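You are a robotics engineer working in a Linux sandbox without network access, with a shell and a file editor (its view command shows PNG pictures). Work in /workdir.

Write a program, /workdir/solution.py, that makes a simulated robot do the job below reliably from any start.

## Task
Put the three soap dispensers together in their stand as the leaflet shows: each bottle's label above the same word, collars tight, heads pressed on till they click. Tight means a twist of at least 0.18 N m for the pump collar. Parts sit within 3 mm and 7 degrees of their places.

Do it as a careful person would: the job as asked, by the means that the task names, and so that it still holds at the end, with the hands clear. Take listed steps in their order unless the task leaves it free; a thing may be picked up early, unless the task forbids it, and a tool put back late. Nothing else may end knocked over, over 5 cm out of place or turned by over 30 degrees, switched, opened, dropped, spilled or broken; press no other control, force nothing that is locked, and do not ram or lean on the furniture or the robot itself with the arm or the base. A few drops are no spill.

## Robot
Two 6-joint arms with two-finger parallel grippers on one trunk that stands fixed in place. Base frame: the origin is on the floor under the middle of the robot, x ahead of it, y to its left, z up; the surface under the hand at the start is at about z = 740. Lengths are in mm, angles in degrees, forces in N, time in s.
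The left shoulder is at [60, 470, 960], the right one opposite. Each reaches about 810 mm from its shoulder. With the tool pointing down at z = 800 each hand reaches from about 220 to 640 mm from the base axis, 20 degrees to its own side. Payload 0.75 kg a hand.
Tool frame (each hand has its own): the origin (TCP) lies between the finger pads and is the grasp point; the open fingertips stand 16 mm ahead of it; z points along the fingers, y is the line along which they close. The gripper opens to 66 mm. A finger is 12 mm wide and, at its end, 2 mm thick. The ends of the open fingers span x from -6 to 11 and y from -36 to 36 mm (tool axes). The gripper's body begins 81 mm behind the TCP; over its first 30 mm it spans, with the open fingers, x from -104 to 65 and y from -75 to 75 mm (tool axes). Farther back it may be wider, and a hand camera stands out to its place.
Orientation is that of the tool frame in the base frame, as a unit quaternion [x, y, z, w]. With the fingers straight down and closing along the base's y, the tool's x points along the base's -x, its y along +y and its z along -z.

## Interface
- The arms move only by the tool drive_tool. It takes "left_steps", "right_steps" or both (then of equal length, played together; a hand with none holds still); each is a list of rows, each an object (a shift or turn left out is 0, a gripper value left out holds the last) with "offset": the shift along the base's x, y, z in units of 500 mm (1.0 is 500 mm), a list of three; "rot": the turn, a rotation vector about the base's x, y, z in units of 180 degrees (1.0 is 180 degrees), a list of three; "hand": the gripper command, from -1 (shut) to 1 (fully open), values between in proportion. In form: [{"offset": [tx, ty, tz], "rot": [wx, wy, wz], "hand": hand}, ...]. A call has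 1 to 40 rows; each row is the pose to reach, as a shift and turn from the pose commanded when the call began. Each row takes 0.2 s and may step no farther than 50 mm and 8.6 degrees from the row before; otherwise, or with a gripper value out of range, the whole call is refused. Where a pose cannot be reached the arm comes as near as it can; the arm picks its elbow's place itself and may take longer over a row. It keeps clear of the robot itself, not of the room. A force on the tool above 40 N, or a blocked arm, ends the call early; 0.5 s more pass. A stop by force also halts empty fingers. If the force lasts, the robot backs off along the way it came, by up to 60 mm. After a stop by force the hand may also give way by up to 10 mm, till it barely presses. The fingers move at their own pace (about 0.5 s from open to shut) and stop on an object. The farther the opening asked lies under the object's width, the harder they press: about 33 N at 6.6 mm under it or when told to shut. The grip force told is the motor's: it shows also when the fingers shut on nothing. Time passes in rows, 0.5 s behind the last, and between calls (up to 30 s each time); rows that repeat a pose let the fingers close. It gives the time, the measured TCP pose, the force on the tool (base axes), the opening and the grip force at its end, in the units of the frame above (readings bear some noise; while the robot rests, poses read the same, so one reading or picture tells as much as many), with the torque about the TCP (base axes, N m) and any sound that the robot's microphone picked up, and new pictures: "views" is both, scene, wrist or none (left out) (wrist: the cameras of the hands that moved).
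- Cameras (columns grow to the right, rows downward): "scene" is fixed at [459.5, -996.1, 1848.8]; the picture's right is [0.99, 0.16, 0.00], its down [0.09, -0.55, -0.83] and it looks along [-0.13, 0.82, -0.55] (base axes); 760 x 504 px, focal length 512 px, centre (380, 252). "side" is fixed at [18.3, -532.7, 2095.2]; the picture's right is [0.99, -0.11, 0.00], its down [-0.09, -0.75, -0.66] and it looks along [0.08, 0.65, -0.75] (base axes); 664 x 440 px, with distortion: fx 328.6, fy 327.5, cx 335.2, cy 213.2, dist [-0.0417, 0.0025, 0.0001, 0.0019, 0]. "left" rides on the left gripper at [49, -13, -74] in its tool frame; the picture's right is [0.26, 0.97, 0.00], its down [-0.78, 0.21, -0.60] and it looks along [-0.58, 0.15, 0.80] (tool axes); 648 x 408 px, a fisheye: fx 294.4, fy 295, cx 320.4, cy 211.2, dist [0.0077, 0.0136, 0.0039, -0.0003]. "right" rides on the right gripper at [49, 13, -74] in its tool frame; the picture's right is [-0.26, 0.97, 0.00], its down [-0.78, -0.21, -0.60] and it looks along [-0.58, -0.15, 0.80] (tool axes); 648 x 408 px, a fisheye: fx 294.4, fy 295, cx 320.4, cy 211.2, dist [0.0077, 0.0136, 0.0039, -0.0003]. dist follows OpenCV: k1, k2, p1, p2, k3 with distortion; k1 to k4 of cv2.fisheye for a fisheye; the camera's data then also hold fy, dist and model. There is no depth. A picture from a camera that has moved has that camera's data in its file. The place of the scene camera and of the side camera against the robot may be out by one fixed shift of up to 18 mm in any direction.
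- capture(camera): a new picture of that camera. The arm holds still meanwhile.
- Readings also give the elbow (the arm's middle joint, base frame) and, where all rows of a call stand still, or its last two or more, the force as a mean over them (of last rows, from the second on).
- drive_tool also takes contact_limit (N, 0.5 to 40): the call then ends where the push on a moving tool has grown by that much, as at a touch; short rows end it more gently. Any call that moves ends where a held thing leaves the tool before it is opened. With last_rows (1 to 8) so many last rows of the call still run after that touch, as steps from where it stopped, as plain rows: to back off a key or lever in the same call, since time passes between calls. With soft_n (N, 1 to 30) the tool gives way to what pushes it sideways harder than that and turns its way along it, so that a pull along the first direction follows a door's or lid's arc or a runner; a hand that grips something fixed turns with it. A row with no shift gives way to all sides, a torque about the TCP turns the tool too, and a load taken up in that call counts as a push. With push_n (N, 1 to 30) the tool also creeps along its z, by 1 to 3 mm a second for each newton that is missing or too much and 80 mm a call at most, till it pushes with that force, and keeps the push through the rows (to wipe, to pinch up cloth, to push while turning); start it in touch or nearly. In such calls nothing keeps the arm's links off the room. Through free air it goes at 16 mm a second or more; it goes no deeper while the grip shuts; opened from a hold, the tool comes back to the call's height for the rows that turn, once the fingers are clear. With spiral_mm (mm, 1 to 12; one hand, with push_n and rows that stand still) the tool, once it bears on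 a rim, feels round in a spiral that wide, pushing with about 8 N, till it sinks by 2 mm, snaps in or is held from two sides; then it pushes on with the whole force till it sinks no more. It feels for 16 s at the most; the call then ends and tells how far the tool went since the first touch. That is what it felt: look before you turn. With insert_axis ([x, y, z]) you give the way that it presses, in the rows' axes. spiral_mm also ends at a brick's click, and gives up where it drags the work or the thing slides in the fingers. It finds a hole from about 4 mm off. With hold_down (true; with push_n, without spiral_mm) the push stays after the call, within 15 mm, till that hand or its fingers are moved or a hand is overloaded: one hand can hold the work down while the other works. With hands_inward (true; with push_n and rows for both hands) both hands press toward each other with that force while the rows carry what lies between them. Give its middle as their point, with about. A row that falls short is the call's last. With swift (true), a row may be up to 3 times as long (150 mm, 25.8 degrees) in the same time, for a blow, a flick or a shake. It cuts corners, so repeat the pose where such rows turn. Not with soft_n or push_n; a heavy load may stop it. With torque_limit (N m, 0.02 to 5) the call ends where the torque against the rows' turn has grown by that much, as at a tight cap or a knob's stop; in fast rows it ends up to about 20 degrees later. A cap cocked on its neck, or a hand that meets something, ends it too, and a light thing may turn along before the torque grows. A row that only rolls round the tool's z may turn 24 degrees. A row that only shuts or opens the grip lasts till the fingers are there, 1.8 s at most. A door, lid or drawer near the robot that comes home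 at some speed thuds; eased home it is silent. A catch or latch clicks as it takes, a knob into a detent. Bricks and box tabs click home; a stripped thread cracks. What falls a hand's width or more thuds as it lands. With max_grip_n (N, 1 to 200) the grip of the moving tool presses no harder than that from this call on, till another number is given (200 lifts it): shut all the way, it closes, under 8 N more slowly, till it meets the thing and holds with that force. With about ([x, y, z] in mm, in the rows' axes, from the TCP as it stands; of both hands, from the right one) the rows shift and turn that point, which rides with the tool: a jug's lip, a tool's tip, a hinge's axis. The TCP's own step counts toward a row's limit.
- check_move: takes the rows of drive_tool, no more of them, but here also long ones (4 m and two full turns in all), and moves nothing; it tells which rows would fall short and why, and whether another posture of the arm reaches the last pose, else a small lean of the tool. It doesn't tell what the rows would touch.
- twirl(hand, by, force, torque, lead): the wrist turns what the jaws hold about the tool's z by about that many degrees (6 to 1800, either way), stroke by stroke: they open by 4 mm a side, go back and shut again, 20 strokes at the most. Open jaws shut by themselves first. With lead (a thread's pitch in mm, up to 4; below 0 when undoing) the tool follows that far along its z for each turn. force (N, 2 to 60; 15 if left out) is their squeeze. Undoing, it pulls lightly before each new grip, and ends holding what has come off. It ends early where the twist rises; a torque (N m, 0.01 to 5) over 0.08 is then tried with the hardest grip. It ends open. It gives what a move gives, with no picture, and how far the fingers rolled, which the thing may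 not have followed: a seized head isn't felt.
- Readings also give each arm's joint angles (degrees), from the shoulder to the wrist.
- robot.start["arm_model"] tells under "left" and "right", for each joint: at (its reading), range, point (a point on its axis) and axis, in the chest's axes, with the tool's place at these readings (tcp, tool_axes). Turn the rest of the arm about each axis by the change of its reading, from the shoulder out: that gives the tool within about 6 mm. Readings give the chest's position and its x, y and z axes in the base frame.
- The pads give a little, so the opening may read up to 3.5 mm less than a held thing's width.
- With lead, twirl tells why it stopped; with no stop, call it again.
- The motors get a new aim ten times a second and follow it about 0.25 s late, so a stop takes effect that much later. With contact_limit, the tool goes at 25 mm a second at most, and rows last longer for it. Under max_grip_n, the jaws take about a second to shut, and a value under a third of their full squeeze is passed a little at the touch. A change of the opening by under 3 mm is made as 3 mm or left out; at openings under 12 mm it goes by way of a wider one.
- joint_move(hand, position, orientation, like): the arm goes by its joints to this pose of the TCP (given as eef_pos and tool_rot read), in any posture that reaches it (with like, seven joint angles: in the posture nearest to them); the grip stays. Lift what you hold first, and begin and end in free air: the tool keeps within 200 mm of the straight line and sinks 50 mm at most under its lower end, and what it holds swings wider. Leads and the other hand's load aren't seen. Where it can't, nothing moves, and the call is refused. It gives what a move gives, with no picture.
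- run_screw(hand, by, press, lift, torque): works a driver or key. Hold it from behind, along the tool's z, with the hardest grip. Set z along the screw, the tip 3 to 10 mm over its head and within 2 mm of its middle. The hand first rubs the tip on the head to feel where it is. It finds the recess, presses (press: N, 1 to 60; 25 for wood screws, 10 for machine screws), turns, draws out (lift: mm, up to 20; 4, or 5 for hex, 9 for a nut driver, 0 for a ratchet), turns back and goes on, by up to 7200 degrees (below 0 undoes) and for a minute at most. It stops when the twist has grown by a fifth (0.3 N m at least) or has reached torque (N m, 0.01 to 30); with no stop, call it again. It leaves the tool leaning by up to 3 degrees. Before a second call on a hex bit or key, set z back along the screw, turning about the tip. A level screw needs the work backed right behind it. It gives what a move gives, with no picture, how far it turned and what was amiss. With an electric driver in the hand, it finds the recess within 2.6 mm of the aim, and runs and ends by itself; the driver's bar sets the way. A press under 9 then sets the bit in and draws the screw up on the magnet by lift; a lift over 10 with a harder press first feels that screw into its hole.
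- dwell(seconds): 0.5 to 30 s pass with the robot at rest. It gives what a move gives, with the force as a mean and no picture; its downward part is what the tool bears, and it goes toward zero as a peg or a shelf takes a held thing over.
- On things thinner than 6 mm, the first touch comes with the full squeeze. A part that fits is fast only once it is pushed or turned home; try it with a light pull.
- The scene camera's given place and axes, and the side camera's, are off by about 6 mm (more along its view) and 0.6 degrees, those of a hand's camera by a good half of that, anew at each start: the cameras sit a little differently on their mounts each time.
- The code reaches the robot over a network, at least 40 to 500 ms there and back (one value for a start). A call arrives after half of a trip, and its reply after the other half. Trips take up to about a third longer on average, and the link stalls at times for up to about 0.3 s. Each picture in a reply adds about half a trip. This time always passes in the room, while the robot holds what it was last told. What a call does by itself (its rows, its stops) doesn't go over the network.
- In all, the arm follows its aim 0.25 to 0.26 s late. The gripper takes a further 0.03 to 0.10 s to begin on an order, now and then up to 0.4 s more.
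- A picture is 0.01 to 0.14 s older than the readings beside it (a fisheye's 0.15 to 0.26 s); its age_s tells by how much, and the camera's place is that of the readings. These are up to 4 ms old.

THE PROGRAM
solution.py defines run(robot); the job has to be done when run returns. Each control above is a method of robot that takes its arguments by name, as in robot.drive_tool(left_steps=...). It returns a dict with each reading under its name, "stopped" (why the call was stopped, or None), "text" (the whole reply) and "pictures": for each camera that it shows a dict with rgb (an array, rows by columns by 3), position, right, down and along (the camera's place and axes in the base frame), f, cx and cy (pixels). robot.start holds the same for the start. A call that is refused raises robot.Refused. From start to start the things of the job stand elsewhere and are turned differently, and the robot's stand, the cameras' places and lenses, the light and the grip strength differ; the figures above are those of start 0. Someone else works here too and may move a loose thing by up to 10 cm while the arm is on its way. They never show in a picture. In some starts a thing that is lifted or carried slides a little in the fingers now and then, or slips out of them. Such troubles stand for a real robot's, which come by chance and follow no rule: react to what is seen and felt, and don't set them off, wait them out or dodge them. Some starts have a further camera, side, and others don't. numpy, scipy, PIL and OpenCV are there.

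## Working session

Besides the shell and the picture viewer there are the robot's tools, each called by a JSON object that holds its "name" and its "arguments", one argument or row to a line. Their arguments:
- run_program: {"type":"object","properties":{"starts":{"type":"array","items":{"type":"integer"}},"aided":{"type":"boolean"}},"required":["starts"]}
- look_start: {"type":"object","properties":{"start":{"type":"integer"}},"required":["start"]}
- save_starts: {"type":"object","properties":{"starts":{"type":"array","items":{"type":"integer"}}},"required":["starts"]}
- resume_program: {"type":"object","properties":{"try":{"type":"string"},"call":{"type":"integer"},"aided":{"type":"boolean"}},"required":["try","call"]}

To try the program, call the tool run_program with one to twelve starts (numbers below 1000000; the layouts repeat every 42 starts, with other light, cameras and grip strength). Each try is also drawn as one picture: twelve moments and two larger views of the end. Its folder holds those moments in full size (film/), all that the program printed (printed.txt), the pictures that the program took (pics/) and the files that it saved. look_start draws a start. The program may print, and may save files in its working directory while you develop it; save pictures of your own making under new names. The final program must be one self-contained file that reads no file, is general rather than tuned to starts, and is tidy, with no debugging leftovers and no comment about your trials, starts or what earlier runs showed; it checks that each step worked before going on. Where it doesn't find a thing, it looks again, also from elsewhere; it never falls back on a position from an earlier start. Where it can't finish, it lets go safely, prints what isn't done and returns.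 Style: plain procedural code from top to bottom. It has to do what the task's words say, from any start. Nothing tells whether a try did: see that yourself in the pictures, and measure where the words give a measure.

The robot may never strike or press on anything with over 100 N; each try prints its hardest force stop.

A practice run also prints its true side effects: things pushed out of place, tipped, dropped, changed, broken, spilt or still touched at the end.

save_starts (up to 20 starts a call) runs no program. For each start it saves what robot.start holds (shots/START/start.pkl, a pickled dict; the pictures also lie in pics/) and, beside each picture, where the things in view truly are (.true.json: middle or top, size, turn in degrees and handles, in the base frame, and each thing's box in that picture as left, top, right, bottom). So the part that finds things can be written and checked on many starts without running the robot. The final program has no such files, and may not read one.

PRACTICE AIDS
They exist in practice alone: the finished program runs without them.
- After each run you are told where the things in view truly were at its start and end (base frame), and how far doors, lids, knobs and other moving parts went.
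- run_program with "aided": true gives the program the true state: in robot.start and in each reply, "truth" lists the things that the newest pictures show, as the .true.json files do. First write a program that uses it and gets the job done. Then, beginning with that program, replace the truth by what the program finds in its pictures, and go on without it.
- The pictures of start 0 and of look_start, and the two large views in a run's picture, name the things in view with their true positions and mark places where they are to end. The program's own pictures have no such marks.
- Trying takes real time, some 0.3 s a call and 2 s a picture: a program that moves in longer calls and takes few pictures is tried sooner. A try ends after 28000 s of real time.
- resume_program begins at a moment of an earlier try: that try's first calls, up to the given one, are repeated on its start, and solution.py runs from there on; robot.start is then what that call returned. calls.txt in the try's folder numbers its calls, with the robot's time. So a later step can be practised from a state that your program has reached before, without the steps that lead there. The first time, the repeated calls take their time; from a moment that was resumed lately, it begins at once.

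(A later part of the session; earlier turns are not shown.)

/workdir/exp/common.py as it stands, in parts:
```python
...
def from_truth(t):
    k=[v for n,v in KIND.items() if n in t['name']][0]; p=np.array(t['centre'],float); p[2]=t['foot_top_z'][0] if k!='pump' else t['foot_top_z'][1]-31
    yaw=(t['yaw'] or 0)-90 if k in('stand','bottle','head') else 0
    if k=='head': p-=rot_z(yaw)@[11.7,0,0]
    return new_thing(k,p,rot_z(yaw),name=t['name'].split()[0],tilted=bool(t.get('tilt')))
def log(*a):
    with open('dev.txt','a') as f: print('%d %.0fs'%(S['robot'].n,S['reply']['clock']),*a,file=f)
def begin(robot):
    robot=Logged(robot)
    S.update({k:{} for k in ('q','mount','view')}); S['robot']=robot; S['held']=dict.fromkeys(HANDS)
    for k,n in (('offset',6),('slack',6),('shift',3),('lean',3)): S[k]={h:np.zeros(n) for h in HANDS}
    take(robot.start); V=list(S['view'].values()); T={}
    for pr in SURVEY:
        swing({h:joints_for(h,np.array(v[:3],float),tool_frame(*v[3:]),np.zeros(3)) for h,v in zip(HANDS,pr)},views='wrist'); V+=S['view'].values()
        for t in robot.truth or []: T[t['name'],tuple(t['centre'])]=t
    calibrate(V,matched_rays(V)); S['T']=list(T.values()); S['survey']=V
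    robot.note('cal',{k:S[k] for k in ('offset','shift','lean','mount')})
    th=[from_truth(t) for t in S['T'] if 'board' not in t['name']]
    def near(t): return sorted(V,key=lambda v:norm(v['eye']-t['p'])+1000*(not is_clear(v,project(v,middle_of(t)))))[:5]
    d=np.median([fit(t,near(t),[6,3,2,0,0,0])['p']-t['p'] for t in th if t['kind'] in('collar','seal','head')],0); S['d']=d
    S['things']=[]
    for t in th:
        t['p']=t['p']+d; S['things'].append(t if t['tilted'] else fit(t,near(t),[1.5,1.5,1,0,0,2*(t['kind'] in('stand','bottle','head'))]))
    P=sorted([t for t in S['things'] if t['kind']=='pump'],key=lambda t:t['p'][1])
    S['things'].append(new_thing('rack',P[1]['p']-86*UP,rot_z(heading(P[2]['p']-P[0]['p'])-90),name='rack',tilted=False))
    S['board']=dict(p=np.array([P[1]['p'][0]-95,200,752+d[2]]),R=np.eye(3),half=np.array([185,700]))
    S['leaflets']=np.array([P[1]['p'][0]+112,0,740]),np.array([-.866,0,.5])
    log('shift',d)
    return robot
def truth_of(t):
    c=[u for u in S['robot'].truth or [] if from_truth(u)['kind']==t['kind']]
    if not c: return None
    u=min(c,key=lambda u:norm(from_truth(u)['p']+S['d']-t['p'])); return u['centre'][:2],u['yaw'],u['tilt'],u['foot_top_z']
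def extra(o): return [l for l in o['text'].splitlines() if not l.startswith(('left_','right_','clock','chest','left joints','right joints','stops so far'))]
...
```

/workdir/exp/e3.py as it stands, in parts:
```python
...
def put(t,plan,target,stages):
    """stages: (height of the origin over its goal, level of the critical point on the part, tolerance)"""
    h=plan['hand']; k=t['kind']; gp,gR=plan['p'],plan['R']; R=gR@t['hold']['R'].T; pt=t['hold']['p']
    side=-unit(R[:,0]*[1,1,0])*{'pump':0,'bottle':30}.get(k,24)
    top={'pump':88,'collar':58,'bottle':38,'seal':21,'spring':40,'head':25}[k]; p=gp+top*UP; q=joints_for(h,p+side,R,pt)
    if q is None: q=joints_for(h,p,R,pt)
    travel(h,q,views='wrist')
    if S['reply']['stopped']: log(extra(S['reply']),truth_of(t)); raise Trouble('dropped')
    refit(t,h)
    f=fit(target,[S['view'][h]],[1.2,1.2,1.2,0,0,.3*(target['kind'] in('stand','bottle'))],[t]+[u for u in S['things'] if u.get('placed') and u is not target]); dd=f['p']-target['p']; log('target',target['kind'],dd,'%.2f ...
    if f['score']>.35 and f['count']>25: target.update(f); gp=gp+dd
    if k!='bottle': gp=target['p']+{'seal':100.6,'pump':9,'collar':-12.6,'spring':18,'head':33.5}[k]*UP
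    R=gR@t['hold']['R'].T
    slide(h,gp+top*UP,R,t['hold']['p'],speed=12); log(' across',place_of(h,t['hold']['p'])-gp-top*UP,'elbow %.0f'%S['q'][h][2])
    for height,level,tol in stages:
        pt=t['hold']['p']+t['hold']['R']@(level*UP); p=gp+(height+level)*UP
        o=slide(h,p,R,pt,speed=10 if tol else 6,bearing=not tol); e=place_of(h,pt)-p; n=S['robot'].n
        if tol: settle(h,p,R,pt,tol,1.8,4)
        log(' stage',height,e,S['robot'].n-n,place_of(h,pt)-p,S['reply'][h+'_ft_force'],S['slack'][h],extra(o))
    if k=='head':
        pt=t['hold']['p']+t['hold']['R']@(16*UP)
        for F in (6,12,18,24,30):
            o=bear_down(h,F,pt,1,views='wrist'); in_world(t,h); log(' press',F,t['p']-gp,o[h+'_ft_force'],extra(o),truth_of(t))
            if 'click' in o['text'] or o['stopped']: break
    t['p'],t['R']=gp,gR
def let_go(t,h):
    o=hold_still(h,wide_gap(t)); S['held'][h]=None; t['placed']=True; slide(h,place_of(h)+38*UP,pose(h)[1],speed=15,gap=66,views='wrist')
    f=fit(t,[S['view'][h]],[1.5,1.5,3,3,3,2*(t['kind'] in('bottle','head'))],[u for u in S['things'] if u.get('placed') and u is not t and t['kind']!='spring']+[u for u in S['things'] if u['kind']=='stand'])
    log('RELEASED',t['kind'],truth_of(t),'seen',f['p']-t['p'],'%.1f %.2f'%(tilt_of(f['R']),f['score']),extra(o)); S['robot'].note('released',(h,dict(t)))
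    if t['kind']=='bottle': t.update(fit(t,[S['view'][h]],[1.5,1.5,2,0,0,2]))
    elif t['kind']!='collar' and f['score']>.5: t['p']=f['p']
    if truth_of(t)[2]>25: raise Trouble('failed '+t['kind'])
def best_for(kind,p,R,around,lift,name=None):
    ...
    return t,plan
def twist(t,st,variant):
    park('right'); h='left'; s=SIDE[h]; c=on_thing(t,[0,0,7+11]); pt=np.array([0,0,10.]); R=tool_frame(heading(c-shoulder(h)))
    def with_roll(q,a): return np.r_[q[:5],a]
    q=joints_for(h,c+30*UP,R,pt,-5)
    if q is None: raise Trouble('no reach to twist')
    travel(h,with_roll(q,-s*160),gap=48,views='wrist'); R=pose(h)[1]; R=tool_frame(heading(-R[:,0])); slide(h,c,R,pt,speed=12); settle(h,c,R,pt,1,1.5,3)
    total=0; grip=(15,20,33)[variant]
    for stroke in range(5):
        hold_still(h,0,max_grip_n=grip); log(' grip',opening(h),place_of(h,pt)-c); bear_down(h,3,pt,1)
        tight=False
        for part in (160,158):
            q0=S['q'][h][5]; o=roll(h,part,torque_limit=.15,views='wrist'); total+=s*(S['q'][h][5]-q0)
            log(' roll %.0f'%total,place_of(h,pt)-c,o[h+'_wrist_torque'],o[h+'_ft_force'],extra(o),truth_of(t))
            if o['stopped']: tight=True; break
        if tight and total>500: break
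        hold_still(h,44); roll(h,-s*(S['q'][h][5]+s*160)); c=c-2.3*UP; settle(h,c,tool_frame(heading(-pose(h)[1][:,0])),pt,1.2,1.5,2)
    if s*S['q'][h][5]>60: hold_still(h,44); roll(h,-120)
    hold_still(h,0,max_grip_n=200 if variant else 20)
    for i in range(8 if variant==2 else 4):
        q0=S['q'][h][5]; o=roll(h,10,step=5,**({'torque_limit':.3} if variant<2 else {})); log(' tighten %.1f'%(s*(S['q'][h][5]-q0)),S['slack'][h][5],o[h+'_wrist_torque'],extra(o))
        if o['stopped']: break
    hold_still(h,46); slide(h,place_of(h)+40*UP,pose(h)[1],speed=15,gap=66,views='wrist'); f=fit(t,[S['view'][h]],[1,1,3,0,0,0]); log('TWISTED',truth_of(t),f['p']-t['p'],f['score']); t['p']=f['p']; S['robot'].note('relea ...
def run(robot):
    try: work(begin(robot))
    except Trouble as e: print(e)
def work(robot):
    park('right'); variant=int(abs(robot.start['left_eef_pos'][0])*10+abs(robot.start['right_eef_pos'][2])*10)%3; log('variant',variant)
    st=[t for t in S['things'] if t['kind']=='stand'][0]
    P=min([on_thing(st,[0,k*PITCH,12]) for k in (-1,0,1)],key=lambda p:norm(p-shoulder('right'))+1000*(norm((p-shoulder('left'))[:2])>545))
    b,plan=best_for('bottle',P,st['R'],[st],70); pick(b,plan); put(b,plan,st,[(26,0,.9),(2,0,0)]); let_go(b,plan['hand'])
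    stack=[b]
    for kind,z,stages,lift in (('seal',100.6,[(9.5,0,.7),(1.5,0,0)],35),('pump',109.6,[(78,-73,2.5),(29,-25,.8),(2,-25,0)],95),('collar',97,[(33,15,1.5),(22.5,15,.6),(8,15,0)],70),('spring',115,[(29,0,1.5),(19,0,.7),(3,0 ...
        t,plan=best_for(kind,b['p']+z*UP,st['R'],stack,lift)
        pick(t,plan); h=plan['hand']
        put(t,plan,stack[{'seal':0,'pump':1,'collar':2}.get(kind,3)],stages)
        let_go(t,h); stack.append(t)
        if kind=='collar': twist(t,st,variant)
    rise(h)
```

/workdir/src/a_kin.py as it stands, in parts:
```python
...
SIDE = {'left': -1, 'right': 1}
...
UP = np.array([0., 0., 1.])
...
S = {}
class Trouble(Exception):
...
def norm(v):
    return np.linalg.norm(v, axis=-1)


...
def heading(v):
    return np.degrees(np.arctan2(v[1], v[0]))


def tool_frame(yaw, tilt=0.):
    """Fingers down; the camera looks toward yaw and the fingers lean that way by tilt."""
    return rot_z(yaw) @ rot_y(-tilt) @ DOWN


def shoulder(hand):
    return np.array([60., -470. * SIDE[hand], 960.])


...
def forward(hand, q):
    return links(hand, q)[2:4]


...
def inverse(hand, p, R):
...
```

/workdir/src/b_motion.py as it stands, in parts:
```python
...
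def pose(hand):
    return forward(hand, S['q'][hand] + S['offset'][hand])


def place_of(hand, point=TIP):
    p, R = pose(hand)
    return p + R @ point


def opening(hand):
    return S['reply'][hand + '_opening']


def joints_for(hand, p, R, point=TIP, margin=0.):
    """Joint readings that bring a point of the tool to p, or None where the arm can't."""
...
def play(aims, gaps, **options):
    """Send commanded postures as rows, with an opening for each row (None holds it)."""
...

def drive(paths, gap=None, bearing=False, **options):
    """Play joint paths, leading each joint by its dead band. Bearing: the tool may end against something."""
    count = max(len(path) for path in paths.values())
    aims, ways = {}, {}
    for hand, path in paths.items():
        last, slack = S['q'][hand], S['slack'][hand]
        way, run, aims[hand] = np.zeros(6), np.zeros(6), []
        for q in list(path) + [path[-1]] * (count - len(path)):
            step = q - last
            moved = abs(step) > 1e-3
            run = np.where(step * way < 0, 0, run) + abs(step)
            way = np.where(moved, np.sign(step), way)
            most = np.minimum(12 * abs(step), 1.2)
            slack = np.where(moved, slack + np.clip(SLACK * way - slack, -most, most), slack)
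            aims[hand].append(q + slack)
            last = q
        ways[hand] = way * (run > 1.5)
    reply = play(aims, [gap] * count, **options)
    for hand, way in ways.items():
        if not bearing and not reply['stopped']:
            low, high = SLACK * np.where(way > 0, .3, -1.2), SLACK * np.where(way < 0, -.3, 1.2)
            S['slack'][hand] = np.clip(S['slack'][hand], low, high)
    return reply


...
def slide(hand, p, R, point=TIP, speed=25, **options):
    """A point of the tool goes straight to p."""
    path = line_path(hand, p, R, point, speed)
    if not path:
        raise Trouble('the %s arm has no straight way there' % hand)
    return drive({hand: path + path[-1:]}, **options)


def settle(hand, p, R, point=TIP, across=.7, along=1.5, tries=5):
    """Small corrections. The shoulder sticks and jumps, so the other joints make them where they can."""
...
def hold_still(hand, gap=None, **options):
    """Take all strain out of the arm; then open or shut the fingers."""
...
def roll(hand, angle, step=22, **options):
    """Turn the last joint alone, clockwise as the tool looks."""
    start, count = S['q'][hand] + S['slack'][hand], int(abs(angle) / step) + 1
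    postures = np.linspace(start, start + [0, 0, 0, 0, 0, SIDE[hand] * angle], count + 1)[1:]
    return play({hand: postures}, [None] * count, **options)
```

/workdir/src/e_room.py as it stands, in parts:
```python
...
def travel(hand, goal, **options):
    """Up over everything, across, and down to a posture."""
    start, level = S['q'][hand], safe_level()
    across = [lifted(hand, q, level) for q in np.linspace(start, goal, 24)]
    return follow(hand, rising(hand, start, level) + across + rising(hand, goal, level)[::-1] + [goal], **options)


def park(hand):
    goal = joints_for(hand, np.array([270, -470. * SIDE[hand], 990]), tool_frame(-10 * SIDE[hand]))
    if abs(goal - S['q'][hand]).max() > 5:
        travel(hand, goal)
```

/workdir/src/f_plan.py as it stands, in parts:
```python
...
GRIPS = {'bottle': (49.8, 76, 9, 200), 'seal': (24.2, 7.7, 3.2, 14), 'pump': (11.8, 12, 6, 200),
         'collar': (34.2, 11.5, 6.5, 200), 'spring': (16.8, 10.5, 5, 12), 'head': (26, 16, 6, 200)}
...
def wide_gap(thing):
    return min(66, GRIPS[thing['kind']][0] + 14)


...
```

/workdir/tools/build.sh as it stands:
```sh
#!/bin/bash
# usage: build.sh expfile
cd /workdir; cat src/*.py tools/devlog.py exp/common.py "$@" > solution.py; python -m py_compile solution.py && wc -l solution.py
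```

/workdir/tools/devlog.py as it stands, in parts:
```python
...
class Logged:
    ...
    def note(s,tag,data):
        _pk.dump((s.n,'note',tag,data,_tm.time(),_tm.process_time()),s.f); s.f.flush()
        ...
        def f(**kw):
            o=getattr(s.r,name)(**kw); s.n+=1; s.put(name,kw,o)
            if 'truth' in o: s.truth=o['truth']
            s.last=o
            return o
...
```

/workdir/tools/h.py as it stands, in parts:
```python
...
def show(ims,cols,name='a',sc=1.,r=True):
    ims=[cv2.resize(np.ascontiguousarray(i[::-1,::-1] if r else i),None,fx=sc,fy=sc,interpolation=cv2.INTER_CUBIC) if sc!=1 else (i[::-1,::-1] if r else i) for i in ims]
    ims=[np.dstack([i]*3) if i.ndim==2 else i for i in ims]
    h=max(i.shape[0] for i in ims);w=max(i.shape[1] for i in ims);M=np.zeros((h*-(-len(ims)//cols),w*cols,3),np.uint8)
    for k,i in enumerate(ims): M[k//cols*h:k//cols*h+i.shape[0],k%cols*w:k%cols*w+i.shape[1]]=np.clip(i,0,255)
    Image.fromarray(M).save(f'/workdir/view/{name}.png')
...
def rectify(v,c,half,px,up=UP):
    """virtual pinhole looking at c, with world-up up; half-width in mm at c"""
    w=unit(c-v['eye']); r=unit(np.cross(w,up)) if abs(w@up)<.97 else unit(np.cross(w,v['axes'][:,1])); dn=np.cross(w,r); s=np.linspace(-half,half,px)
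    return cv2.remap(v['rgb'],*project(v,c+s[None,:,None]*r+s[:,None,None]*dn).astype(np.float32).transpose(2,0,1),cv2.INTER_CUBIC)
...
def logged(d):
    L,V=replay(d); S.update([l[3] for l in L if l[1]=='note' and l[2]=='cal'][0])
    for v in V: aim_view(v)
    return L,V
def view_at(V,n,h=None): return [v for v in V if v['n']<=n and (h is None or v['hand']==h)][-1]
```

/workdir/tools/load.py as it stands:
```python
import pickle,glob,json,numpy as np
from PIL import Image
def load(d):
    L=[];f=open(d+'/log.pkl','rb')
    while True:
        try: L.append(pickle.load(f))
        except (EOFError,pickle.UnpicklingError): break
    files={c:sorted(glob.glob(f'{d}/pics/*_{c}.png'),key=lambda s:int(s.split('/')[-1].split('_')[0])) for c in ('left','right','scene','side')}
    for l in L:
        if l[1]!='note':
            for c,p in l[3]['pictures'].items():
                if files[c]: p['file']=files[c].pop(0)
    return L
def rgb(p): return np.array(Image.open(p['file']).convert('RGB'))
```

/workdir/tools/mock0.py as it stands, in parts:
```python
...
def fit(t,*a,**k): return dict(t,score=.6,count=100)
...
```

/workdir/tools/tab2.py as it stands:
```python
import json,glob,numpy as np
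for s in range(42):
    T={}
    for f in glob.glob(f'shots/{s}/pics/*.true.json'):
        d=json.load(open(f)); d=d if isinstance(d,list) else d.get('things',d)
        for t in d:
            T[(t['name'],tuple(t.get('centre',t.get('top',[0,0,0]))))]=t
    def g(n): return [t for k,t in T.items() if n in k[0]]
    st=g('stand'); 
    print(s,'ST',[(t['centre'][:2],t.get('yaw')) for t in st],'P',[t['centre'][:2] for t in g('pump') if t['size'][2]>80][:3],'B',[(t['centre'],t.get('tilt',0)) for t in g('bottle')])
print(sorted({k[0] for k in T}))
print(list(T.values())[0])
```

```bash
cd /workdir; cat > /tmp/a.py <<'E'
exec(open('/workdir/tools/h.py').read())
ims=[]
for s,n0 in ((85,31),(74,30),(116,32),(150,29),(43,36)):
    d=f'runs/012_start{s}'; L,V=logged(d)
    print('==',s)
    for l in L:
        if l[1]!='note' and n0<=l[0]<=n0+3:
            o=l[3]; R=Rotation.from_quat(o['left_tool_rot']).as_matrix(); q=inverse('left',np.array(o['left_eef_pos']),R); p,R=forward('left',q+S['offset']['left'])
            print(l[0],p+R@[2.5,0,16],'y-axis',R[:,1],o['left_opening'],o['left_grip_force'],o['left_ft_force'],[ (round(r['offset'][2]*500,1),r.get('hand')) for r in l[2]['left_steps']])
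    t=[l[3][1] for l in L if l[1]=='note' and l[2]=='released'][1]
    print(t['p'])
    for n in (n0-2,n0+3):
        v=view_at(V,n,'left'); ims.append(rectify(v,t['p'],60,300))
show(ims,4,r=False)
E
python /tmp/a.py
```

```text
== 85
31 [448.57 102.2  877.72] y-axis [ 0.64  0.77 -0.  ] 23.0 14.5 [13.2, -14.1, -1.7] [(-7.5, None), (-7.5, None)]
32 [448.53 102.39 871.7 ] y-axis [ 0.64  0.77 -0.01] 23.0 14.7 [-1.9, 1.7, 6.3] [(-15.3, None), (-23.1, None), (-23.1, None)]
33 [447.43  99.69 872.78] y-axis [ 0.64  0.77 -0.01] 38.1 0.0 [-2.6, 2.1, 2.1] [(4.8, None), (4.8, None), (4.8, 0.1575757575757577)]
34 [450.48 100.44 908.97] y-axis [ 0.64  0.77 -0.01] 65.9 0.0 [1.7, -2.2, -6.2] [(17.9, 1.0), (36.0, 1.0), (50.0, 1.0), (55.0, 1.0), (55.0, 1.0)]
[447.96 102.16 864.94]
== 74
30 [329.21 191.18 879.11] y-axis [ 0.82  0.58 -0.01] 22.8 12.0 [1.2, -0.9, 4.4] [(-15.0, None), (-22.7, None), (-22.7, None)]
31 [330.12 190.53 871.6 ] y-axis [ 0.82  0.57 -0.01] 22.8 11.5 [1.9, -1.7, 5.8] [(-3.6, None), (-8.1, None), (-8.1, None)]
32 [328.69 188.16 872.08] y-axis [ 0.82  0.57 -0.  ] 37.7 0.0 [0.3, -0.4, 5.5] [(1.5, None), (1.5, 0.1575757575757577)]
33 [332.21 186.22 911.56] y-axis [ 0.82  0.57 -0.  ] 65.6 0.1 [0.0, -0.3, -7.3] [(16.5, 1.0), (34.1, 1.0), (48.2, 1.0), (53.2, 1.0), (53.2, 1.0)]
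[329.07 191.66 864.87]
== 116
32 [328.45 192.24 877.34] y-axis [ 0.82  0.58 -0.01] 23.2 12.4 [1.9, -1.2, 3.7] [(-0.1, None), (-0.1, None)]
33 [327.96 192.43 870.53] y-axis [ 0.82  0.58 -0.  ] 23.2 12.0 [1.2, -1.6, 3.9] [(-4.2, None), (-7.9, None), (-7.9, None)]
34 [326.04 190.64 870.73] y-axis [ 0.82  0.57 -0.  ] 38.2 0.1 [-2.1, 2.2, 3.2] [(2.0, None), (2.0, None), (2.0, 0.1575757575757577)]
35 [327.34 191.36 909.21] y-axis [ 0.82  0.58 -0.  ] 66.0 0.1 [0.9, -1.3, -6.6] [(15.5, 1.0), (32.4, 1.0), (46.5, 1.0), (51.5, 1.0), (51.5, 1.0)]
[328.76 191.89 863.97]
== 150
29 [483.67 239.56 873.66] y-axis [ 0.4   0.92 -0.  ] 23.1 11.5 [12.6, -6.6, -0.9] [(-11.4, None), (-11.4, None)]
30 [482.37 239.19 867.23] y-axis [ 0.41  0.91 -0.01] 23.1 11.6 [1.8, -1.1, 3.6] [(-15.0, None), (-19.3, None), (-19.3, None)]
31 [482.39 238.76 866.96] y-axis [ 0.41  0.91 -0.01] 38.0 0.0 [2.4, -2.5, 2.4] [(3.1, None), (3.1, None), (3.1, 0.1575757575757577)]
32 [483.61 238.13 905.77] y-axis [ 0.41  0.91 -0.01] 65.9 0.1 [1.0, -0.5, -5.7] [(16.5, 1.0), (33.7, 1.0), (47.7, 1.0), (52.7, 1.0), (52.7, 1.0)]
[484.92 238.3  860.84]
== 43
36 [448.45 102.37 877.  ] y-axis [ 0.66  0.75 -0.01] 23.2 11.8 [1.0, -1.1, -5.0] [(1.8, None), (1.8, None)]
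37 [448.07 103.56 870.66] y-axis [ 0.66  0.75 -0.  ] 23.2 11.5 [-6.5, 5.7, 1.8] [(-20.0, None), (-24.2, None), (-24.2, None)]
38 [448.38 103.11 871.24] y-axis [ 0.66  0.75 -0.  ] 38.1 0.1 [4.2, -4.1, 3.1] [(4.8, None), (4.8, None), (4.8, 0.1575757575757577)]
39 [449.11 102.32 910.65] y-axis [ 0.66  0.75 -0.  ] 65.9 0.1 [1.8, -1.5, -6.2] [(19.3, 1.0), (35.7, 1.0), (49.8, 1.0), (54.8, 1.0), (54.8, 1.0)]
[448.78 102.86 863.49]
```

View /workdir/view/a.png

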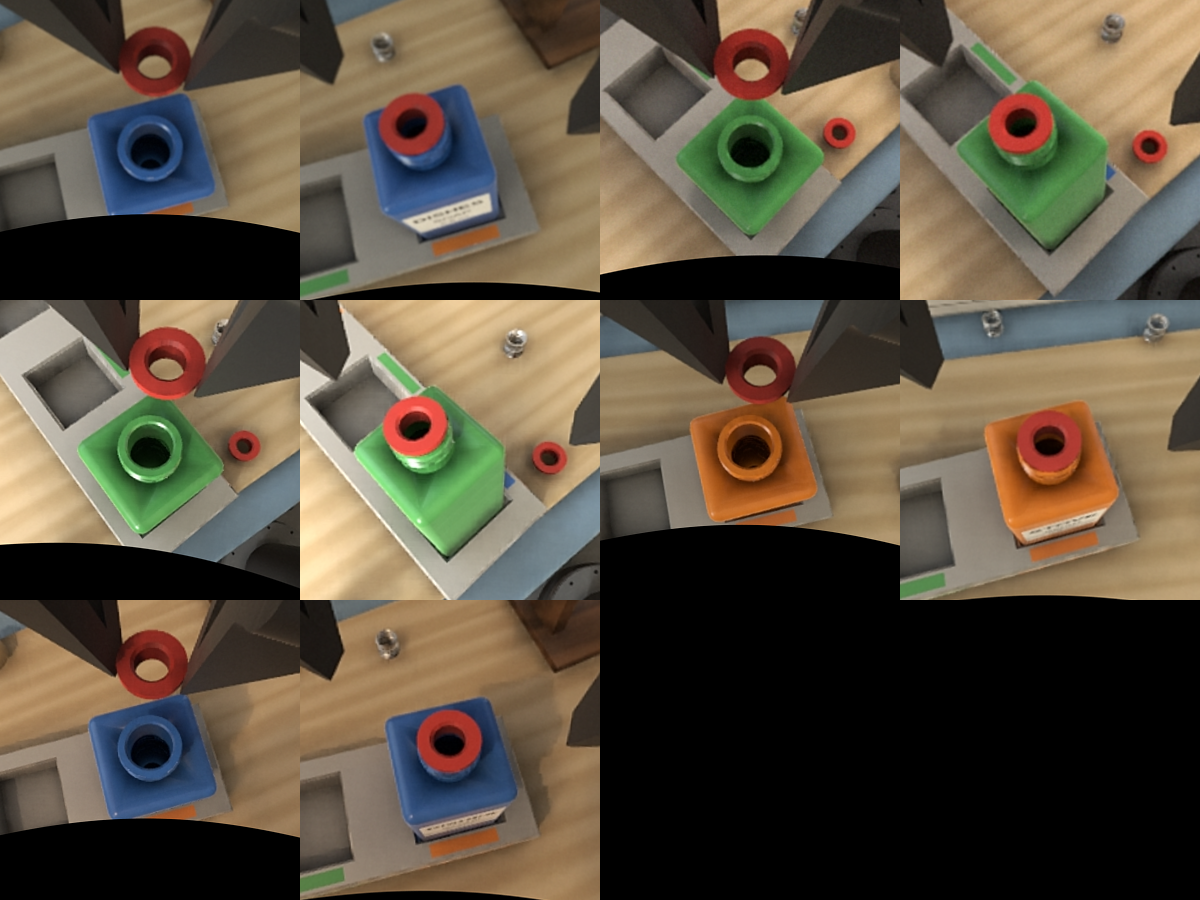

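```bash
cd /workdir; ls runs/ | tr '\n' ' '; ls runs/011_start*/ | head -30; grep -il "side" runs/01*/*.txt | head; cat exp/e2.py | head -50; python tools/tab2.py 2>/dev/null | head -50
```

```text
002_start1 005_start0 006_start0 007_start0 007_start2 007_start3 008_start0 008_start1 008_start17 008_start18 008_start21 008_start28 008_start3 008_start32 008_start36 008_start37 008_start4 008_start5 009_start44 009_start48 009_start49 009_start50 009_start52 009_start53 009_start57 009_start64 009_start66 009_start72 010_start12 010_start24 010_start39 010_start4 011_start108 011_start43 011_start46 011_start54 011_start74 011_start81 012_start108 012_start116 012_start150 012_start43 012_start74 012_start85 runs/011_start108/:
calls.txt
dev.txt
film
film.png
log.pkl
pics
printed.txt
solution.py

runs/011_start43/:
calls.txt
dev.txt
film
film.png
log.pkl
pics
printed.txt
solution.py

runs/011_start46/:
calls.txt
dev.txt
film
film.png
log.pkl
pics
printed.txt
solution.py

runs/010_start12/dev.txt
runs/010_start24/dev.txt
runs/010_start4/dev.txt
def look(hand): 
    drive({hand:[S['q'][hand]]},views='wrist',bearing=True); return S['view'][hand]
def in_world(t,hand):
    p,R=pose(hand); t['p'],t['R']=p+R@t['hold']['p'],R@t['hold']['R']
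def keep_hold(t,p,R): t['hold']=dict(p=R.T@(t['p']-p),R=R.T@t['R'])
def pick(t,plan):
    h=plan['hand']; park(OTHER[h]); pt=contact_on_tool(t); k=t['kind']
    R=t['R']@plan['grip']; c=on_thing(t,contact_on_thing(t))
    q=joints_for(h,c+45*UP,R,pt); travel(h,lifted(h,q,safe_level()),gap=66,views='wrist'); v1=S['view'][h]
    slide(h,c+45*UP,R,pt,speed=30,views='wrist'); cov=[u for u in S['things'] if u['kind']=='rack']
    f=fit(t,[v1,S['view'][h]],[2,2,1,0,0,2*(k in('bottle','head'))],cov); log('look',k,h,'tilt %.0f'%tilt_of(-R),f['p']-t['p'],'%.2f'%f['score'],'z-board %.1f'%(f['p'][2]-S['board']['p'][2])); t.update(f)
    R=t['R']@plan['grip']; c=on_thing(t,contact_on_thing(t))
    slide(h,c+(3 if k=='seal' else 1)*UP,R,pt,speed=15,gap=wide_gap(t)); n=S['robot'].n; settle(h,c,R,pt,1.2,.8 if k=='seal' else 1.5); log('settle',S['robot'].n-n,place_of(h,pt)-c)
    o=set_gap(h,0,max_grip_n=GRIPS[k][3]); log('grip',opening(h),o[h+'_grip_force'],extra(o))
    keep_hold(t,*pose(h)); t['hold']['p'][1]-=(t['hold']['p']+t['hold']['R']@contact_on_thing(t))[1]; S['held'][h]=t
    slide(h,place_of(h,pt)+(85 if k=='pump' else 40)*UP,pose(h)[1],pt,speed=15,views='wrist'); refit(t,h)
def refit(t,h):
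    v=S['view'][h]; in_world(t,h); t['pivot']=contact_on_thing(t); f=fit(t,[v],[1.5,.5,1,1,3,1],axes=v['tool'][1]); old=t['hold']; t.update(f); keep_hold(t,*v['tool'])
    log('in hand',t['hold']['p']-old['p'],rotvec(t['hold']['R']@old['R'].T),'%.2f %d'%(f['score'],f['count']),'gap',opening(h),truth_of(t)); S['robot'].note('held',(h,dict(t)))
def tool_for(t,R): return R@t['hold']['R'].T
def put(t,plan,target,entry,low=0,force=8):
    """entry: height over the goal at which the part meets the target; low: the part's lowest z"""
    h=plan['hand']; k=t['kind']; gp,gR=plan['p'],plan['R']; R=tool_for(t,gR); pt=t['hold']['p']+t['hold']['R']@(low*UP)
    side=-unit(R[:,0]*[1,1,0])*(0 if k=='pump' else 26)
    p=gp+(entry+low+(12 if k=='pump' else 22))*UP; q=joints_for(h,p+side,R,pt)
    if q is None: q=joints_for(h,p,R,pt)
    travel(h,q,views='wrist'); refit(t,h)
    f=fit(target,[S['view'][h]],[1.5,1.5,.5,0,0,.5*(target['kind'] in('stand','bottle'))],[t]+[u for u in S['things'] if u.get('placed') and u is not target]); dd=f['p']-target['p']; log('target',target['kind'],dd,'%.2f %d'%(f['score'],f['count'])); S['robot'].note('target',(h,dict(f)))
    if f['score']>.3: gp=gp+dd*[1,1,0]; target.update(f)
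    R=tool_for(t,gR); pt=t['hold']['p']+t['hold']['R']@(low*UP); p=gp+(entry+low+4)*UP
    slide(h,p+4*UP,R,pt,speed=15); n=S['robot'].n; settle(h,p,R,pt,.8,2); log('settle',S['robot'].n-n,place_of(h,pt)-p)
    if S['spy'] and h==S['spyfor']: snap(h,k+' before')
    def where(): in_world(t,h); return t['p']-gp
    if k=='pump':
        pt=t['hold']['p']-t['hold']['R']@(25*UP); slide(h,gp+4*UP,R,pt,speed=10); settle(h,gp+4*UP,R,pt,.8,2); log('tube in',where())
    o=drive({h:[S['q'][h]]*2},push_n=force,spiral_mm=3,insert_axis=[0,0,-1],views='wrist'); log('SPIRAL',k,where(),o[h+'_ft_force'],extra(o),truth_of(t))
    if S['spy'] and h==S['spyfor']: snap(h,k+' after')
    t['p'],t['R']=gp,gR
def let_go(t,h):
    o=set_gap(h,wide_gap(t)); S['held'][h]=None; t['placed']=True; pt=TIP; slide(h,place_of(h)+35*UP,pose(h)[1],speed=15,gap=None); set_gap(h,66,views='wrist'); log('released',t['kind'],truth_of(t),extra(o)); S['robot'].note('released',(h,dict(t)))
    if S['spy'] and h==S['spyfor']: snap(h,t['kind']+' released')
def best_for(kind,p,R,around,lift,name=None):
    goals=[(p,R@rot_z(s)) for s in (SPINS if kind not in('bottle','head') else [0])]
    C=[(plan_transfer(t,goals,around=around,lift=lift),t) for t in S['things'] if t['kind']==kind and not t['tilted'] and not t.get('placed')]
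    plan,t=min(C,key=lambda c:c[0]['cost']+(40 if c[0].get('hand')=='right' else 0)); log('plan',kind,plan['cost'],plan.get('hand'))
    if plan['cost']==np.inf: raise Trouble('no plan '+kind)
    return t,plan
def run(robot):
    try: work(begin(robot))
    except Trouble as e: print(e)
0 ST [([570.0, 168.0], -107.0)] P [[543.0, -43.0], [542.0, -98.0], [542.0, -153.0]] B [([611.0, 353.0, 805.0], 0), ([601.0, 712.0, 765.0], 90), ([432.0, 260.0, 805.0], 0)]
1 ST [([466.0, 189.0], -101.0)] P [[549.0, -55.0], [549.0, -110.0], [549.0, -165.0]] B [([587.0, 471.0, 805.0], 0), ([608.0, 681.0, 765.0], 90), ([374.0, 397.0, 805.0], 0)]
2 ST [([520.0, 138.0], -91.0)] P [[556.0, -97.0], [555.0, -152.0], [554.0, -207.0]] B [([566.0, 468.0, 805.0], 0), ([476.0, 319.0, 805.0], 0), ([365.0, 310.0, 805.0], 0)]
3 ST [([504.0, -15.0], -90.0)] P [[545.0, -250.0], [546.0, -305.0], [546.0, -360.0]] B [([545.0, 306.0, 805.0], 0), ([608.0, 391.0, 805.0], 0), ([448.0, 291.0, 805.0], 0)]
4 ST [([506.0, 247.0], 86.0)] P [[552.0, -25.0], [551.0, -80.0], [550.0, -135.0]] B [([381.0, 564.0, 805.0], 0), ([508.0, 526.0, 805.0], 0), ([324.0, 329.0, 805.0], 0)]
5 ST [([463.0, -73.0], -91.0)] P [[499.0, -308.0], [499.0, -363.0], [498.0, -418.0]] B [([563.0, 33.0, 805.0], 0), ([464.0, 458.0, 765.0], 90), ([363.0, 97.0, 805.0], 0)]
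6 ST [([477.0, -34.0], -92.0)] P [[509.0, -270.0], [507.0, -325.0], [505.0, -380.0]] B [([561.0, 265.0, 805.0], 0), ([380.0, 384.0, 805.0], 0), ([299.0, 42.0, 805.0], 0)]
7 ST [([512.0, 159.0], -91.0)] P [[547.0, -77.0], [546.0, -132.0], [545.0, -187.0]] B [([333.0, 337.0, 805.0], 0), ([543.0, 588.0, 805.0], 0), ([375.0, 505.0, 805.0], 0)]
8 ST [([595.0, 260.0], 97.0)] P [[548.0, -58.0], [548.0, -113.0], [548.0, -168.0]] B [([352.0, 490.0, 805.0], 0), ([530.0, 517.0, 805.0], 0), ([428.0, 495.0, 805.0], 0)]
9 ST [([510.0, 112.0], -90.0)] P [[548.0, -124.0], [547.0, -179.0], [547.0, -234.0]] B [([588.0, 437.0, 805.0], 0), ([571.0, 544.0, 805.0], 0), ([613.0, 255.0, 805.0], 0)]
10 ST [([511.0, 99.0], 0.0)] P [[568.0, -47.0], [569.0, -102.0], [569.0, -157.0]] B [([331.0, 509.0, 805.0], 0), ([573.0, 495.0, 805.0], 0), ([571.0, 590.0, 805.0], 0)]
11 ST [([445.0, 70.0], 73.0)] P [[505.0, -159.0], [504.0, -213.0], [502.0, -268.0]] B [([557.0, 452.0, 805.0], 0), ([466.0, 513.0, 805.0], 0), ([436.0, 410.0, 805.0], 0)]
12 ST [([519.0, 221.0], -92.0)] P [[549.0, -15.0], [547.0, -70.0], [545.0, -125.0]] B [([361.0, 483.0, 805.0], 0), ([415.0, 621.0, 805.0], 0), ([522.0, 466.0, 805.0], 0)]
13 ST [([529.0, 39.0], 94.0)] P [[547.0, -158.0], [548.0, -213.0], [548.0, -268.0]] B [([353.0, 162.0, 805.0], 0), ([472.0, 602.0, 765.0], 90), ([619.0, 120.0, 805.0], 0)]
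14 ST [([516.0, 4.0], -91.0)] P [[554.0, -231.0], [553.0, -286.0], [553.0, -341.0]] B [([494.0, 191.0, 805.0], 0), ([473.0, 401.0, 805.0], 0), ([322.0, 128.0, 805.0], 0)]
15 ST [([612.0, 137.0], -89.0)] P [[566.0, -58.0], [566.0, -113.0], [566.0, -168.0]] B [([466.0, 616.0, 805.0], 0), ([490.0, 318.0, 805.0], 0), ([351.0, 432.0, 805.0], 0)]
16 ST [([523.0, 95.0], -89.0)] P [[568.0, -139.0], [569.0, -194.0], [571.0, -249.0]] B [([442.0, 358.0, 805.0], 0), ([447.0, 494.0, 805.0], 0), ([332.0, 358.0, 805.0], 0)]
17 ST [([522.0, -23.0], 95.0)] P [[507.0, -278.0], [508.0, -333.0], [509.0, -388.0]] B [([396.0, 343.0, 805.0], 0), ([612.0, 186.0, 794.0], 45), ([374.0, -134.0, 805.0], 0)]
18 ST [([520.0, 178.0], -91.0)] P [[557.0, -58.0], [556.0, -113.0], [555.0, -168.0]] B [([400.0, 534.0, 805.0], 0), ([356.0, 441.0, 805.0], 0), ([407.0, 239.0, 805.0], 0)]
19 ST [([515.0, -20.0], -90.0)] P [[555.0, -255.0], [555.0, -310.0], [555.0, -365.0]] B [([417.0, 370.0, 805.0], 0), ([558.0, 286.0, 805.0], 0), ([610.0, 0.0, 805.0], 0)]
20 ST [([521.0, 22.0], -88.0)] P [[568.0, -212.0], [569.0, -267.0], [571.0, -322.0]] B [([620.0, 410.0, 805.0], 0), ([482.0, 394.0, 805.0], 0), ([318.0, 258.0, 805.0], 0)]
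21 ST [([585.0, 99.0], 102.0)] P [[560.0, -197.0], [560.0, -252.0], [559.0, -307.0]] B [([579.0, 330.0, 805.0], 0), ([408.0, 456.0, 805.0], 0), ([559.0, 557.0, 765.0], 90)]
22 ST [([565.0, 214.0], -89.0)] P [[610.0, -20.0], [611.0, -75.0], [613.0, -130.0]] B [([672.0, 395.0, 805.0], 0), ([461.0, 601.0, 805.0], 0), ([446.0, 272.0, 805.0], 0)]
23 ST [([517.0, -17.0], -91.0)] P [[554.0, -253.0], [553.0, -308.0], [553.0, -363.0]] B [([387.0, 299.0, 805.0], 0), ([442.0, 396.0, 805.0], 0), ([619.0, 340.0, 805.0], 0)]
24 ST [([476.0, 330.0], -84.0)] P [[543.0, 27.0], [543.0, -28.0], [543.0, -83.0]] B [([612.0, 441.0, 805.0], 0), ([583.0, 660.0, 805.0], 0), ([318.0, 533.0, 805.0], 0)]
25 ST [([517.0, 63.0], -92.0)] P [[550.0, -173.0], [548.0, -228.0], [547.0, -283.0]] B [([507.0, 361.0, 805.0], 0), ([391.0, 303.0, 805.0], 0), ([618.0, 87.0, 805.0], 0)]
26 ST [([518.0, -13.0], -89.0)] P [[561.0, -247.0], [562.0, -302.0], [563.0, -357.0]] B [([462.0, 397.0, 805.0], 0), ([619.0, 268.0, 805.0], 0), ([500.0, 185.0, 805.0], 0)]
27 ST [([510.0, 157.0], -90.0)] P [[551.0, -78.0], [551.0, -133.0], [551.0, -188.0]] B [([539.0, 452.0, 805.0], 0), ([512.0, 544.0, 805.0], 0), ([604.0, 325.0, 805.0], 0)]
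28 ST [([509.0, 80.0], -89.0)] P [[552.0, -154.0], [553.0, -209.0], [554.0, -264.0]] B [([455.0, 386.0, 805.0], 0), ([479.0, 548.0, 800.0], 15), ([314.0, 79.0, 805.0], 0)]
29 ST [([556.0, 207.0], 115.0)] P [[556.0, -55.0], [556.0, -110.0], [557.0, -165.0]] B [([463.0, 391.0, 805.0], 0), ([522.0, 696.0, 765.0], 90), ([565.0, 513.0, 805.0], 0)]
30 ST [([564.0, 120.0], -92.0)] P [[597.0, -117.0], [596.0, -171.0], [594.0, -226.0]] B [([616.0, 522.0, 805.0], 0), ([374.0, 391.0, 805.0], 0), ([655.0, 196.0, 805.0], 0)]
31 ST [([512.0, -76.0], -179.0)] P [[546.0, -274.0], [545.0, -329.0], [545.0, -384.0]] B [([496.0, 91.0, 805.0], 0), ([618.0, 120.0, 805.0], 0), ([581.0, 363.0, 805.0], 0)]
32 ST [([417.0, 202.0], 5.0)] P [[561.0, -66.0], [562.0, -121.0], [562.0, -176.0]] B [([618.0, 381.0, 805.0], 0), ([347.0, 436.0, 805.0], 0), ([422.0, 564.0, 805.0], 0)]
33 ST [([558.0, 135.0], -90.0)] P [[598.0, -100.0], [598.0, -155.0], [598.0, -210.0]] B [([419.0, 444.0, 805.0], 0), ([496.0, 574.0, 805.0], 0), ([654.0, 87.0, 805.0], 0)]
34 ST [([516.0, 120.0], -92.0)] P [[548.0, -116.0], [546.0, -171.0], [544.0, -226.0]] B [([586.0, 352.0, 805.0], 0), ([612.0, 242.0, 805.0], 0), ([308.0, 203.0, 805.0], 0)]
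35 ST [([521.0, 149.0], -92.0)] P [[552.0, -87.0], [550.0, -142.0], [548.0, -197.0]] B [([616.0, 268.0, 805.0], 0), ([517.0, 665.0, 765.0], 90), ([470.0, 579.0, 805.0], 0)]
36 ST [([509.0, 68.0], -89.0)] P [[554.0, -166.0], [555.0, -221.0], [556.0, -276.0]] B [([664.0, 174.0, 795.0], 42), ([512.0, 354.0, 805.0], 0), ([547.0, 468.0, 805.0], 0)]
37 ST [([514.0, -67.0], -89.0)] P [[557.0, -302.0], [558.0, -357.0], [558.0, -412.0]] B [([604.0, 187.0, 805.0], 0), ([584.0, 351.0, 805.0], 0), ([516.0, 145.0, 805.0], 0)]
38 ST [([515.0, -20.0], -90.0)] P [[555.0, -255.0], [555.0, -310.0], [555.0, -365.0]] B [([626.0, 155.0, 805.0], 0), ([508.0, 416.0, 805.0], 0), ([622.0, -45.0, 805.0], 0)]
39 ST [([523.0, 208.0], -89.0)] P [[566.0, -26.0], [567.0, -81.0], [568.0, -136.0]] B [([613.0, 511.0, 805.0], 0), ([595.0, 599.0, 805.0], 0), ([307.0, 333.0, 805.0], 0)]
40 ST [([516.0, 85.0], -89.0)] P [[559.0, -150.0], [559.0, -205.0], [560.0, -260.0]] B [([489.0, 276.0, 805.0], 0), ([311.0, 371.0, 805.0], 0), ([615.0, 33.0, 805.0], 0)]
41 ST [([474.0, 91.0], -92.0)] P [[505.0, -145.0], [503.0, -200.0], [501.0, -255.0]] B [([498.0, 601.0, 765.0], 90), ([333.0, 360.0, 805.0], 0), ([293.0, 106.0, 805.0], 0)]
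['blue dispenser bottle', 'dispenser stand', 'green dispenser bottle', 'neck seal', 'orange dispenser bottle', 'pump collar', 'pump head', 'pump spring', 'soap pump']
{'name': 'dispenser stand', 'centre': [474.0, 91.0, 769.0], 'size': [270.0, 80.0, 34.0], 'yaw': -92.0, 'tilt': 0, 'foot_top_z': [752.0, 786.0], 'box': [119, 86, 308, 196]}
```

```bash
cd /workdir; python - <<'E'
s=open('src/b_motion.py').read()
s=s.replace("def drive(paths, gap=None, bearing=False, **options):","def drive(paths, gap=None, bearing=False, late=False, **options):")
s=s.replace('''    """Play joint paths, leading each joint by its dead band. Bearing: the tool may end against something."""''','''    """Play joint paths, leading each joint by its dead band.

    Bearing: the tool may end against something. Late: the fingers move only at the end."""''')
s=s.replace("reply = play(aims, [gap] * count, **options)","reply = play(aims, [None if late else gap] * (count - 1) + [gap], **options)")
open('src/b_motion.py','w').write(s)
s=open('exp/common.py').read()
s=s.replace("c=[u for u in S['robot'].truth or [] if from_truth(u)['kind']==t['kind']]","c=[u for u in S['robot'].truth or [] if 'leaflet' not in u['name'] and from_truth(u)['kind']==t['kind']]")
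s=s.replace("for t in robot.truth or []: T[","for t in robot.truth or []:\n            if 'leaflet' not in t['name']: T[")
s=s.replace("return u['centre'][:2],u['yaw'],u['tilt'],u['foot_top_z']","return u['centre'][:2],u['yaw'],u['tilt'] or 0,u['foot_top_z']")
open('exp/common.py','w').write(s)
s=open('exp/e3.py').read()
s=s.replace("o=hold_still(h,wide_gap(t)); S['held'][h]=None; t['placed']=True; slide(h,place_of(h)+38*UP,pose(h)[1],speed=15,gap=66,views='wrist')",
"o=hold_still(h,GRIPS[t['kind']][0]+(4.5 if t['kind']!='bottle' else 9)); S['held'][h]=None; t['placed']=True; slide(h,place_of(h)+38*UP,pose(h)[1],speed=15,gap=66,late=True,views='wrist')")
s=s.replace("(1.5,0,0)],35)","(3.2,0,0)],35)")
s=s.replace("    if truth_of(t)[2]>25: raise","    if truth_of(t) and truth_of(t)[2]>5: raise")
a=s.index("def twist("); b=s.index("def run(")
s=s[:a]+'''def twist(t,b,variant):
    park('right'); h='left'; s=SIDE[h]; pt=np.array([0,0,16.]); total=0
    def spot(): return np.r_[t['p'][:2],b['p'][2]+104+2.5-total/120]
    def upright(): return tool_frame(heading(-pose(h)[1][:,0]))
    def tt(): u,w=truth_of(t),truth_of(b); return u,w and w[:3]
    c=spot(); q=joints_for(h,c+38*UP,tool_frame(heading(c-shoulder(h))),pt,-5)
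    if q is None: raise Trouble('no reach to twist')
    travel(h,np.r_[q[:5],-s*160],gap=48,views='wrist'); log(' over',S['q'][h],tt()); slide(h,c,upright(),pt,speed=12); settle(h,c,upright(),pt,1,2.5,3)
    for stroke in range(2):
        hold_still(h,0,max_grip_n=15); log(' grip',opening(h),place_of(h,pt)-spot())
        q0=S['q'][h][5]; o=roll(h,322,torque_limit=.15,views='wrist'); total+=s*(S['q'][h][5]-q0)
        log(' roll %.0f'%total,place_of(h,pt)-spot(),o[h+'_wrist_torque'],o[h+'_ft_force'],extra(o),tt())
        hold_still(h,42); roll(h,-s*S['q'][h][5]-(160 if stroke==0 else 80))
        if stroke: pt=np.array([3.*(variant>0),0,16])
        n=S['robot'].n; settle(h,spot(),upright(),pt,1,2.5,3); log(' settle',S['robot'].n-n)
    hold_still(h,0,max_grip_n=200); log(' grip',opening(h),S['reply'][h+'_grip_force'],place_of(h,pt)-spot())
    q0=S['q'][h][5]; o=roll(h,700-total,step=10,torque_limit=.15,views='wrist'); total+=s*(S['q'][h][5]-q0); base=o[h+'_wrist_torque'][2]
    log(' roll %.0f'%total,place_of(h,pt)-spot(),o[h+'_wrist_torque'],S['slack'][h][5],extra(o),tt())
    for i in range(22):
        q0=S['q'][h][5]; o=roll(h,3,step=1.6,views='wrist') if variant<2 else roll(h,70,step=2,torque_limit=.2,views='wrist'); total+=s*(S['q'][h][5]-q0)
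        log(' tighten %.1f'%total,'slack %.2f'%S['slack'][h][5],o[h+'_wrist_torque'],opening(h),extra(o),tt())
        if o['stopped'] or o[h+'_wrist_torque'][2]-base>.3 or variant==2: break
    if variant==2:
        for i in range(4):
            q0=S['q'][h][5]; o=roll(h,2,step=1.1,views='wrist'); total+=s*(S['q'][h][5]-q0)
            log(' more %.1f'%total,'slack %.2f'%S['slack'][h][5],o[h+'_wrist_torque'],opening(h),extra(o),tt())
            if o[h+'_wrist_torque'][2]-base>.25: break
    hold_still(h,42); roll(h,-s*S['q'][h][5]); slide(h,place_of(h)+45*UP,pose(h)[1],speed=15,gap=66,late=True,views='wrist'); t['p'][2]=b['p'][2]+98; f=fit(t,[S['view'][h]],[1,1,2,0,0,0]); log('TWISTED',tt(),f['p']-t['p'],f['score']); t['p']=f['p']; S['robot'].note('released',(h,dict(t)))
    if truth_of(t)[2]>5: raise Trouble('tilted')
'''+s[b:]
s=s.replace("twist(t,st,variant)","twist(t,b,variant)")
s=s.replace("(('seal',100.6","(('seal',100.6").replace("'collar':-12.6,","'collar':-11.6,").replace("('collar',97,[(33,15,1.5),(22.5,15,.6),(8,15,0)],70)","('collar',98,[(32,15,1.5),(21.5,15,.6),(7,15,0)],70)").replace("('spring',115,[(29,0,1.5),(19,0,.7),(3,0,0)],50)","('spring',116,[(28,0,1.2),(18,0,.8),(3,0,0)],50)").replace("('head',130.5,[(14,0,.7),(6,0,0)],45)","('head',131.5,[(13,0,.7),(5,0,0)],45)")
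s=s.replace("key=lambda p:norm(p-shoulder('right'))+1000*(norm((p-shoulder('left'))[:2])>545))","key=lambda p:norm(p-shoulder('right'))+1000*(norm((p-shoulder('left'))[:2])>505))")
s=s.replace("plan,t=min(C,key=lambda c:c[0]['cost']+(40 if c[0].get('hand')=='right' else 0))","plan,t=min(C,key=lambda c:c[0]['cost']+(140 if c[0].get('hand')=='right' else 0))")
s=s.replace("for F in (6,12,18,24,30):","for F in (4,8,12,16,20,25,30):").replace("if 'click' in o['text'] or o['stopped']: break","if 'heard' in o['text'] or o['stopped']: break")
open('exp/e4.py','w').write(s)
E
tools/build.sh exp/e4.py; for r in 012_start150 011_start46 011_start54 011_start81; do python tools/mock0.py runs/$r | tail -3; grep -E "look|over" /tmp/mock/dev.txt | cut -c1-100; done
```

```text
1015 solution.py
12 60s look bottle left tilt 0 [0. 0. 0.] 0.60
28 94s look seal left tilt 0 [0. 0. 0.] 0.60
46 125s look pump left tilt 35 [0. 0. 0.] 0.60
63 161s look collar left tilt 0 [0. 0. 0.] 0.60
84 198s  over [ 28.44  28.32  77.74   0.02  74.74 160.01] (([322.0, 166.0], 79.0, 0, [752.0, 770.0])
129 267s look spring left tilt 12 [0. 0. 0.] 0.60
144 292s look head left tilt 0 [0. 0. 0.] 0.60
12 59s look bottle left tilt 0 [0. 0. 0.] 0.60
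29 91s look seal left tilt 0 [0. 0. 0.] 0.60
47 123s look pump left tilt 45 [0. 0. 0.] 0.60
66 164s look collar left tilt 0 [0. 0. 0.] 0.60
85 200s  over [ 26.4   31.42  72.54  -0.12  76.79 160.06] (([626.0, 216.0], 39.0, 0, [752.0, 770.0])
130 268s look spring left tilt 12 [0. 0. 0.] 0.60
147 297s look head left tilt 0 [0. 0. 0.] 0.60
12 59s look bottle left tilt 0 [0. 0. 0.] 0.60
30 89s look seal left tilt 0 [0. 0. 0.] 0.60
48 120s look pump left tilt 45 [0. 0. 0.] 0.60
65 154s look collar left tilt 0 [0. 0. 0.] 0.60
85 189s  over [ 18.92  29.43  75.88   0.13  75.52 159.86] (([604.0, 342.0], -89.0, 0, [752.0, 770.0]
129 257s look spring left tilt 0 [0. 0. 0.] 0.60
147 290s look head left tilt 0 [0. 0. 0.] 0.60
12 57s look bottle left tilt 0 [0. 0. 0.] 0.60
29 88s look seal left tilt 0 [0. 0. 0.] 0.60
47 120s look pump left tilt 45 [0. 0. 0.] 0.60
65 160s look collar left tilt 0 [0. 0. 0.] 0.60
87 198s  over [ 20.3   30.19  74.61   0.35  76.05 159.86] (([386.0, 385.0], 28.0, 0, [752.0, 770.0])
115 254s look spring left tilt 0 [0. 0. 0.] 0.60
133 283s look head left tilt 0 [0. 0. 0.] 0.60
```

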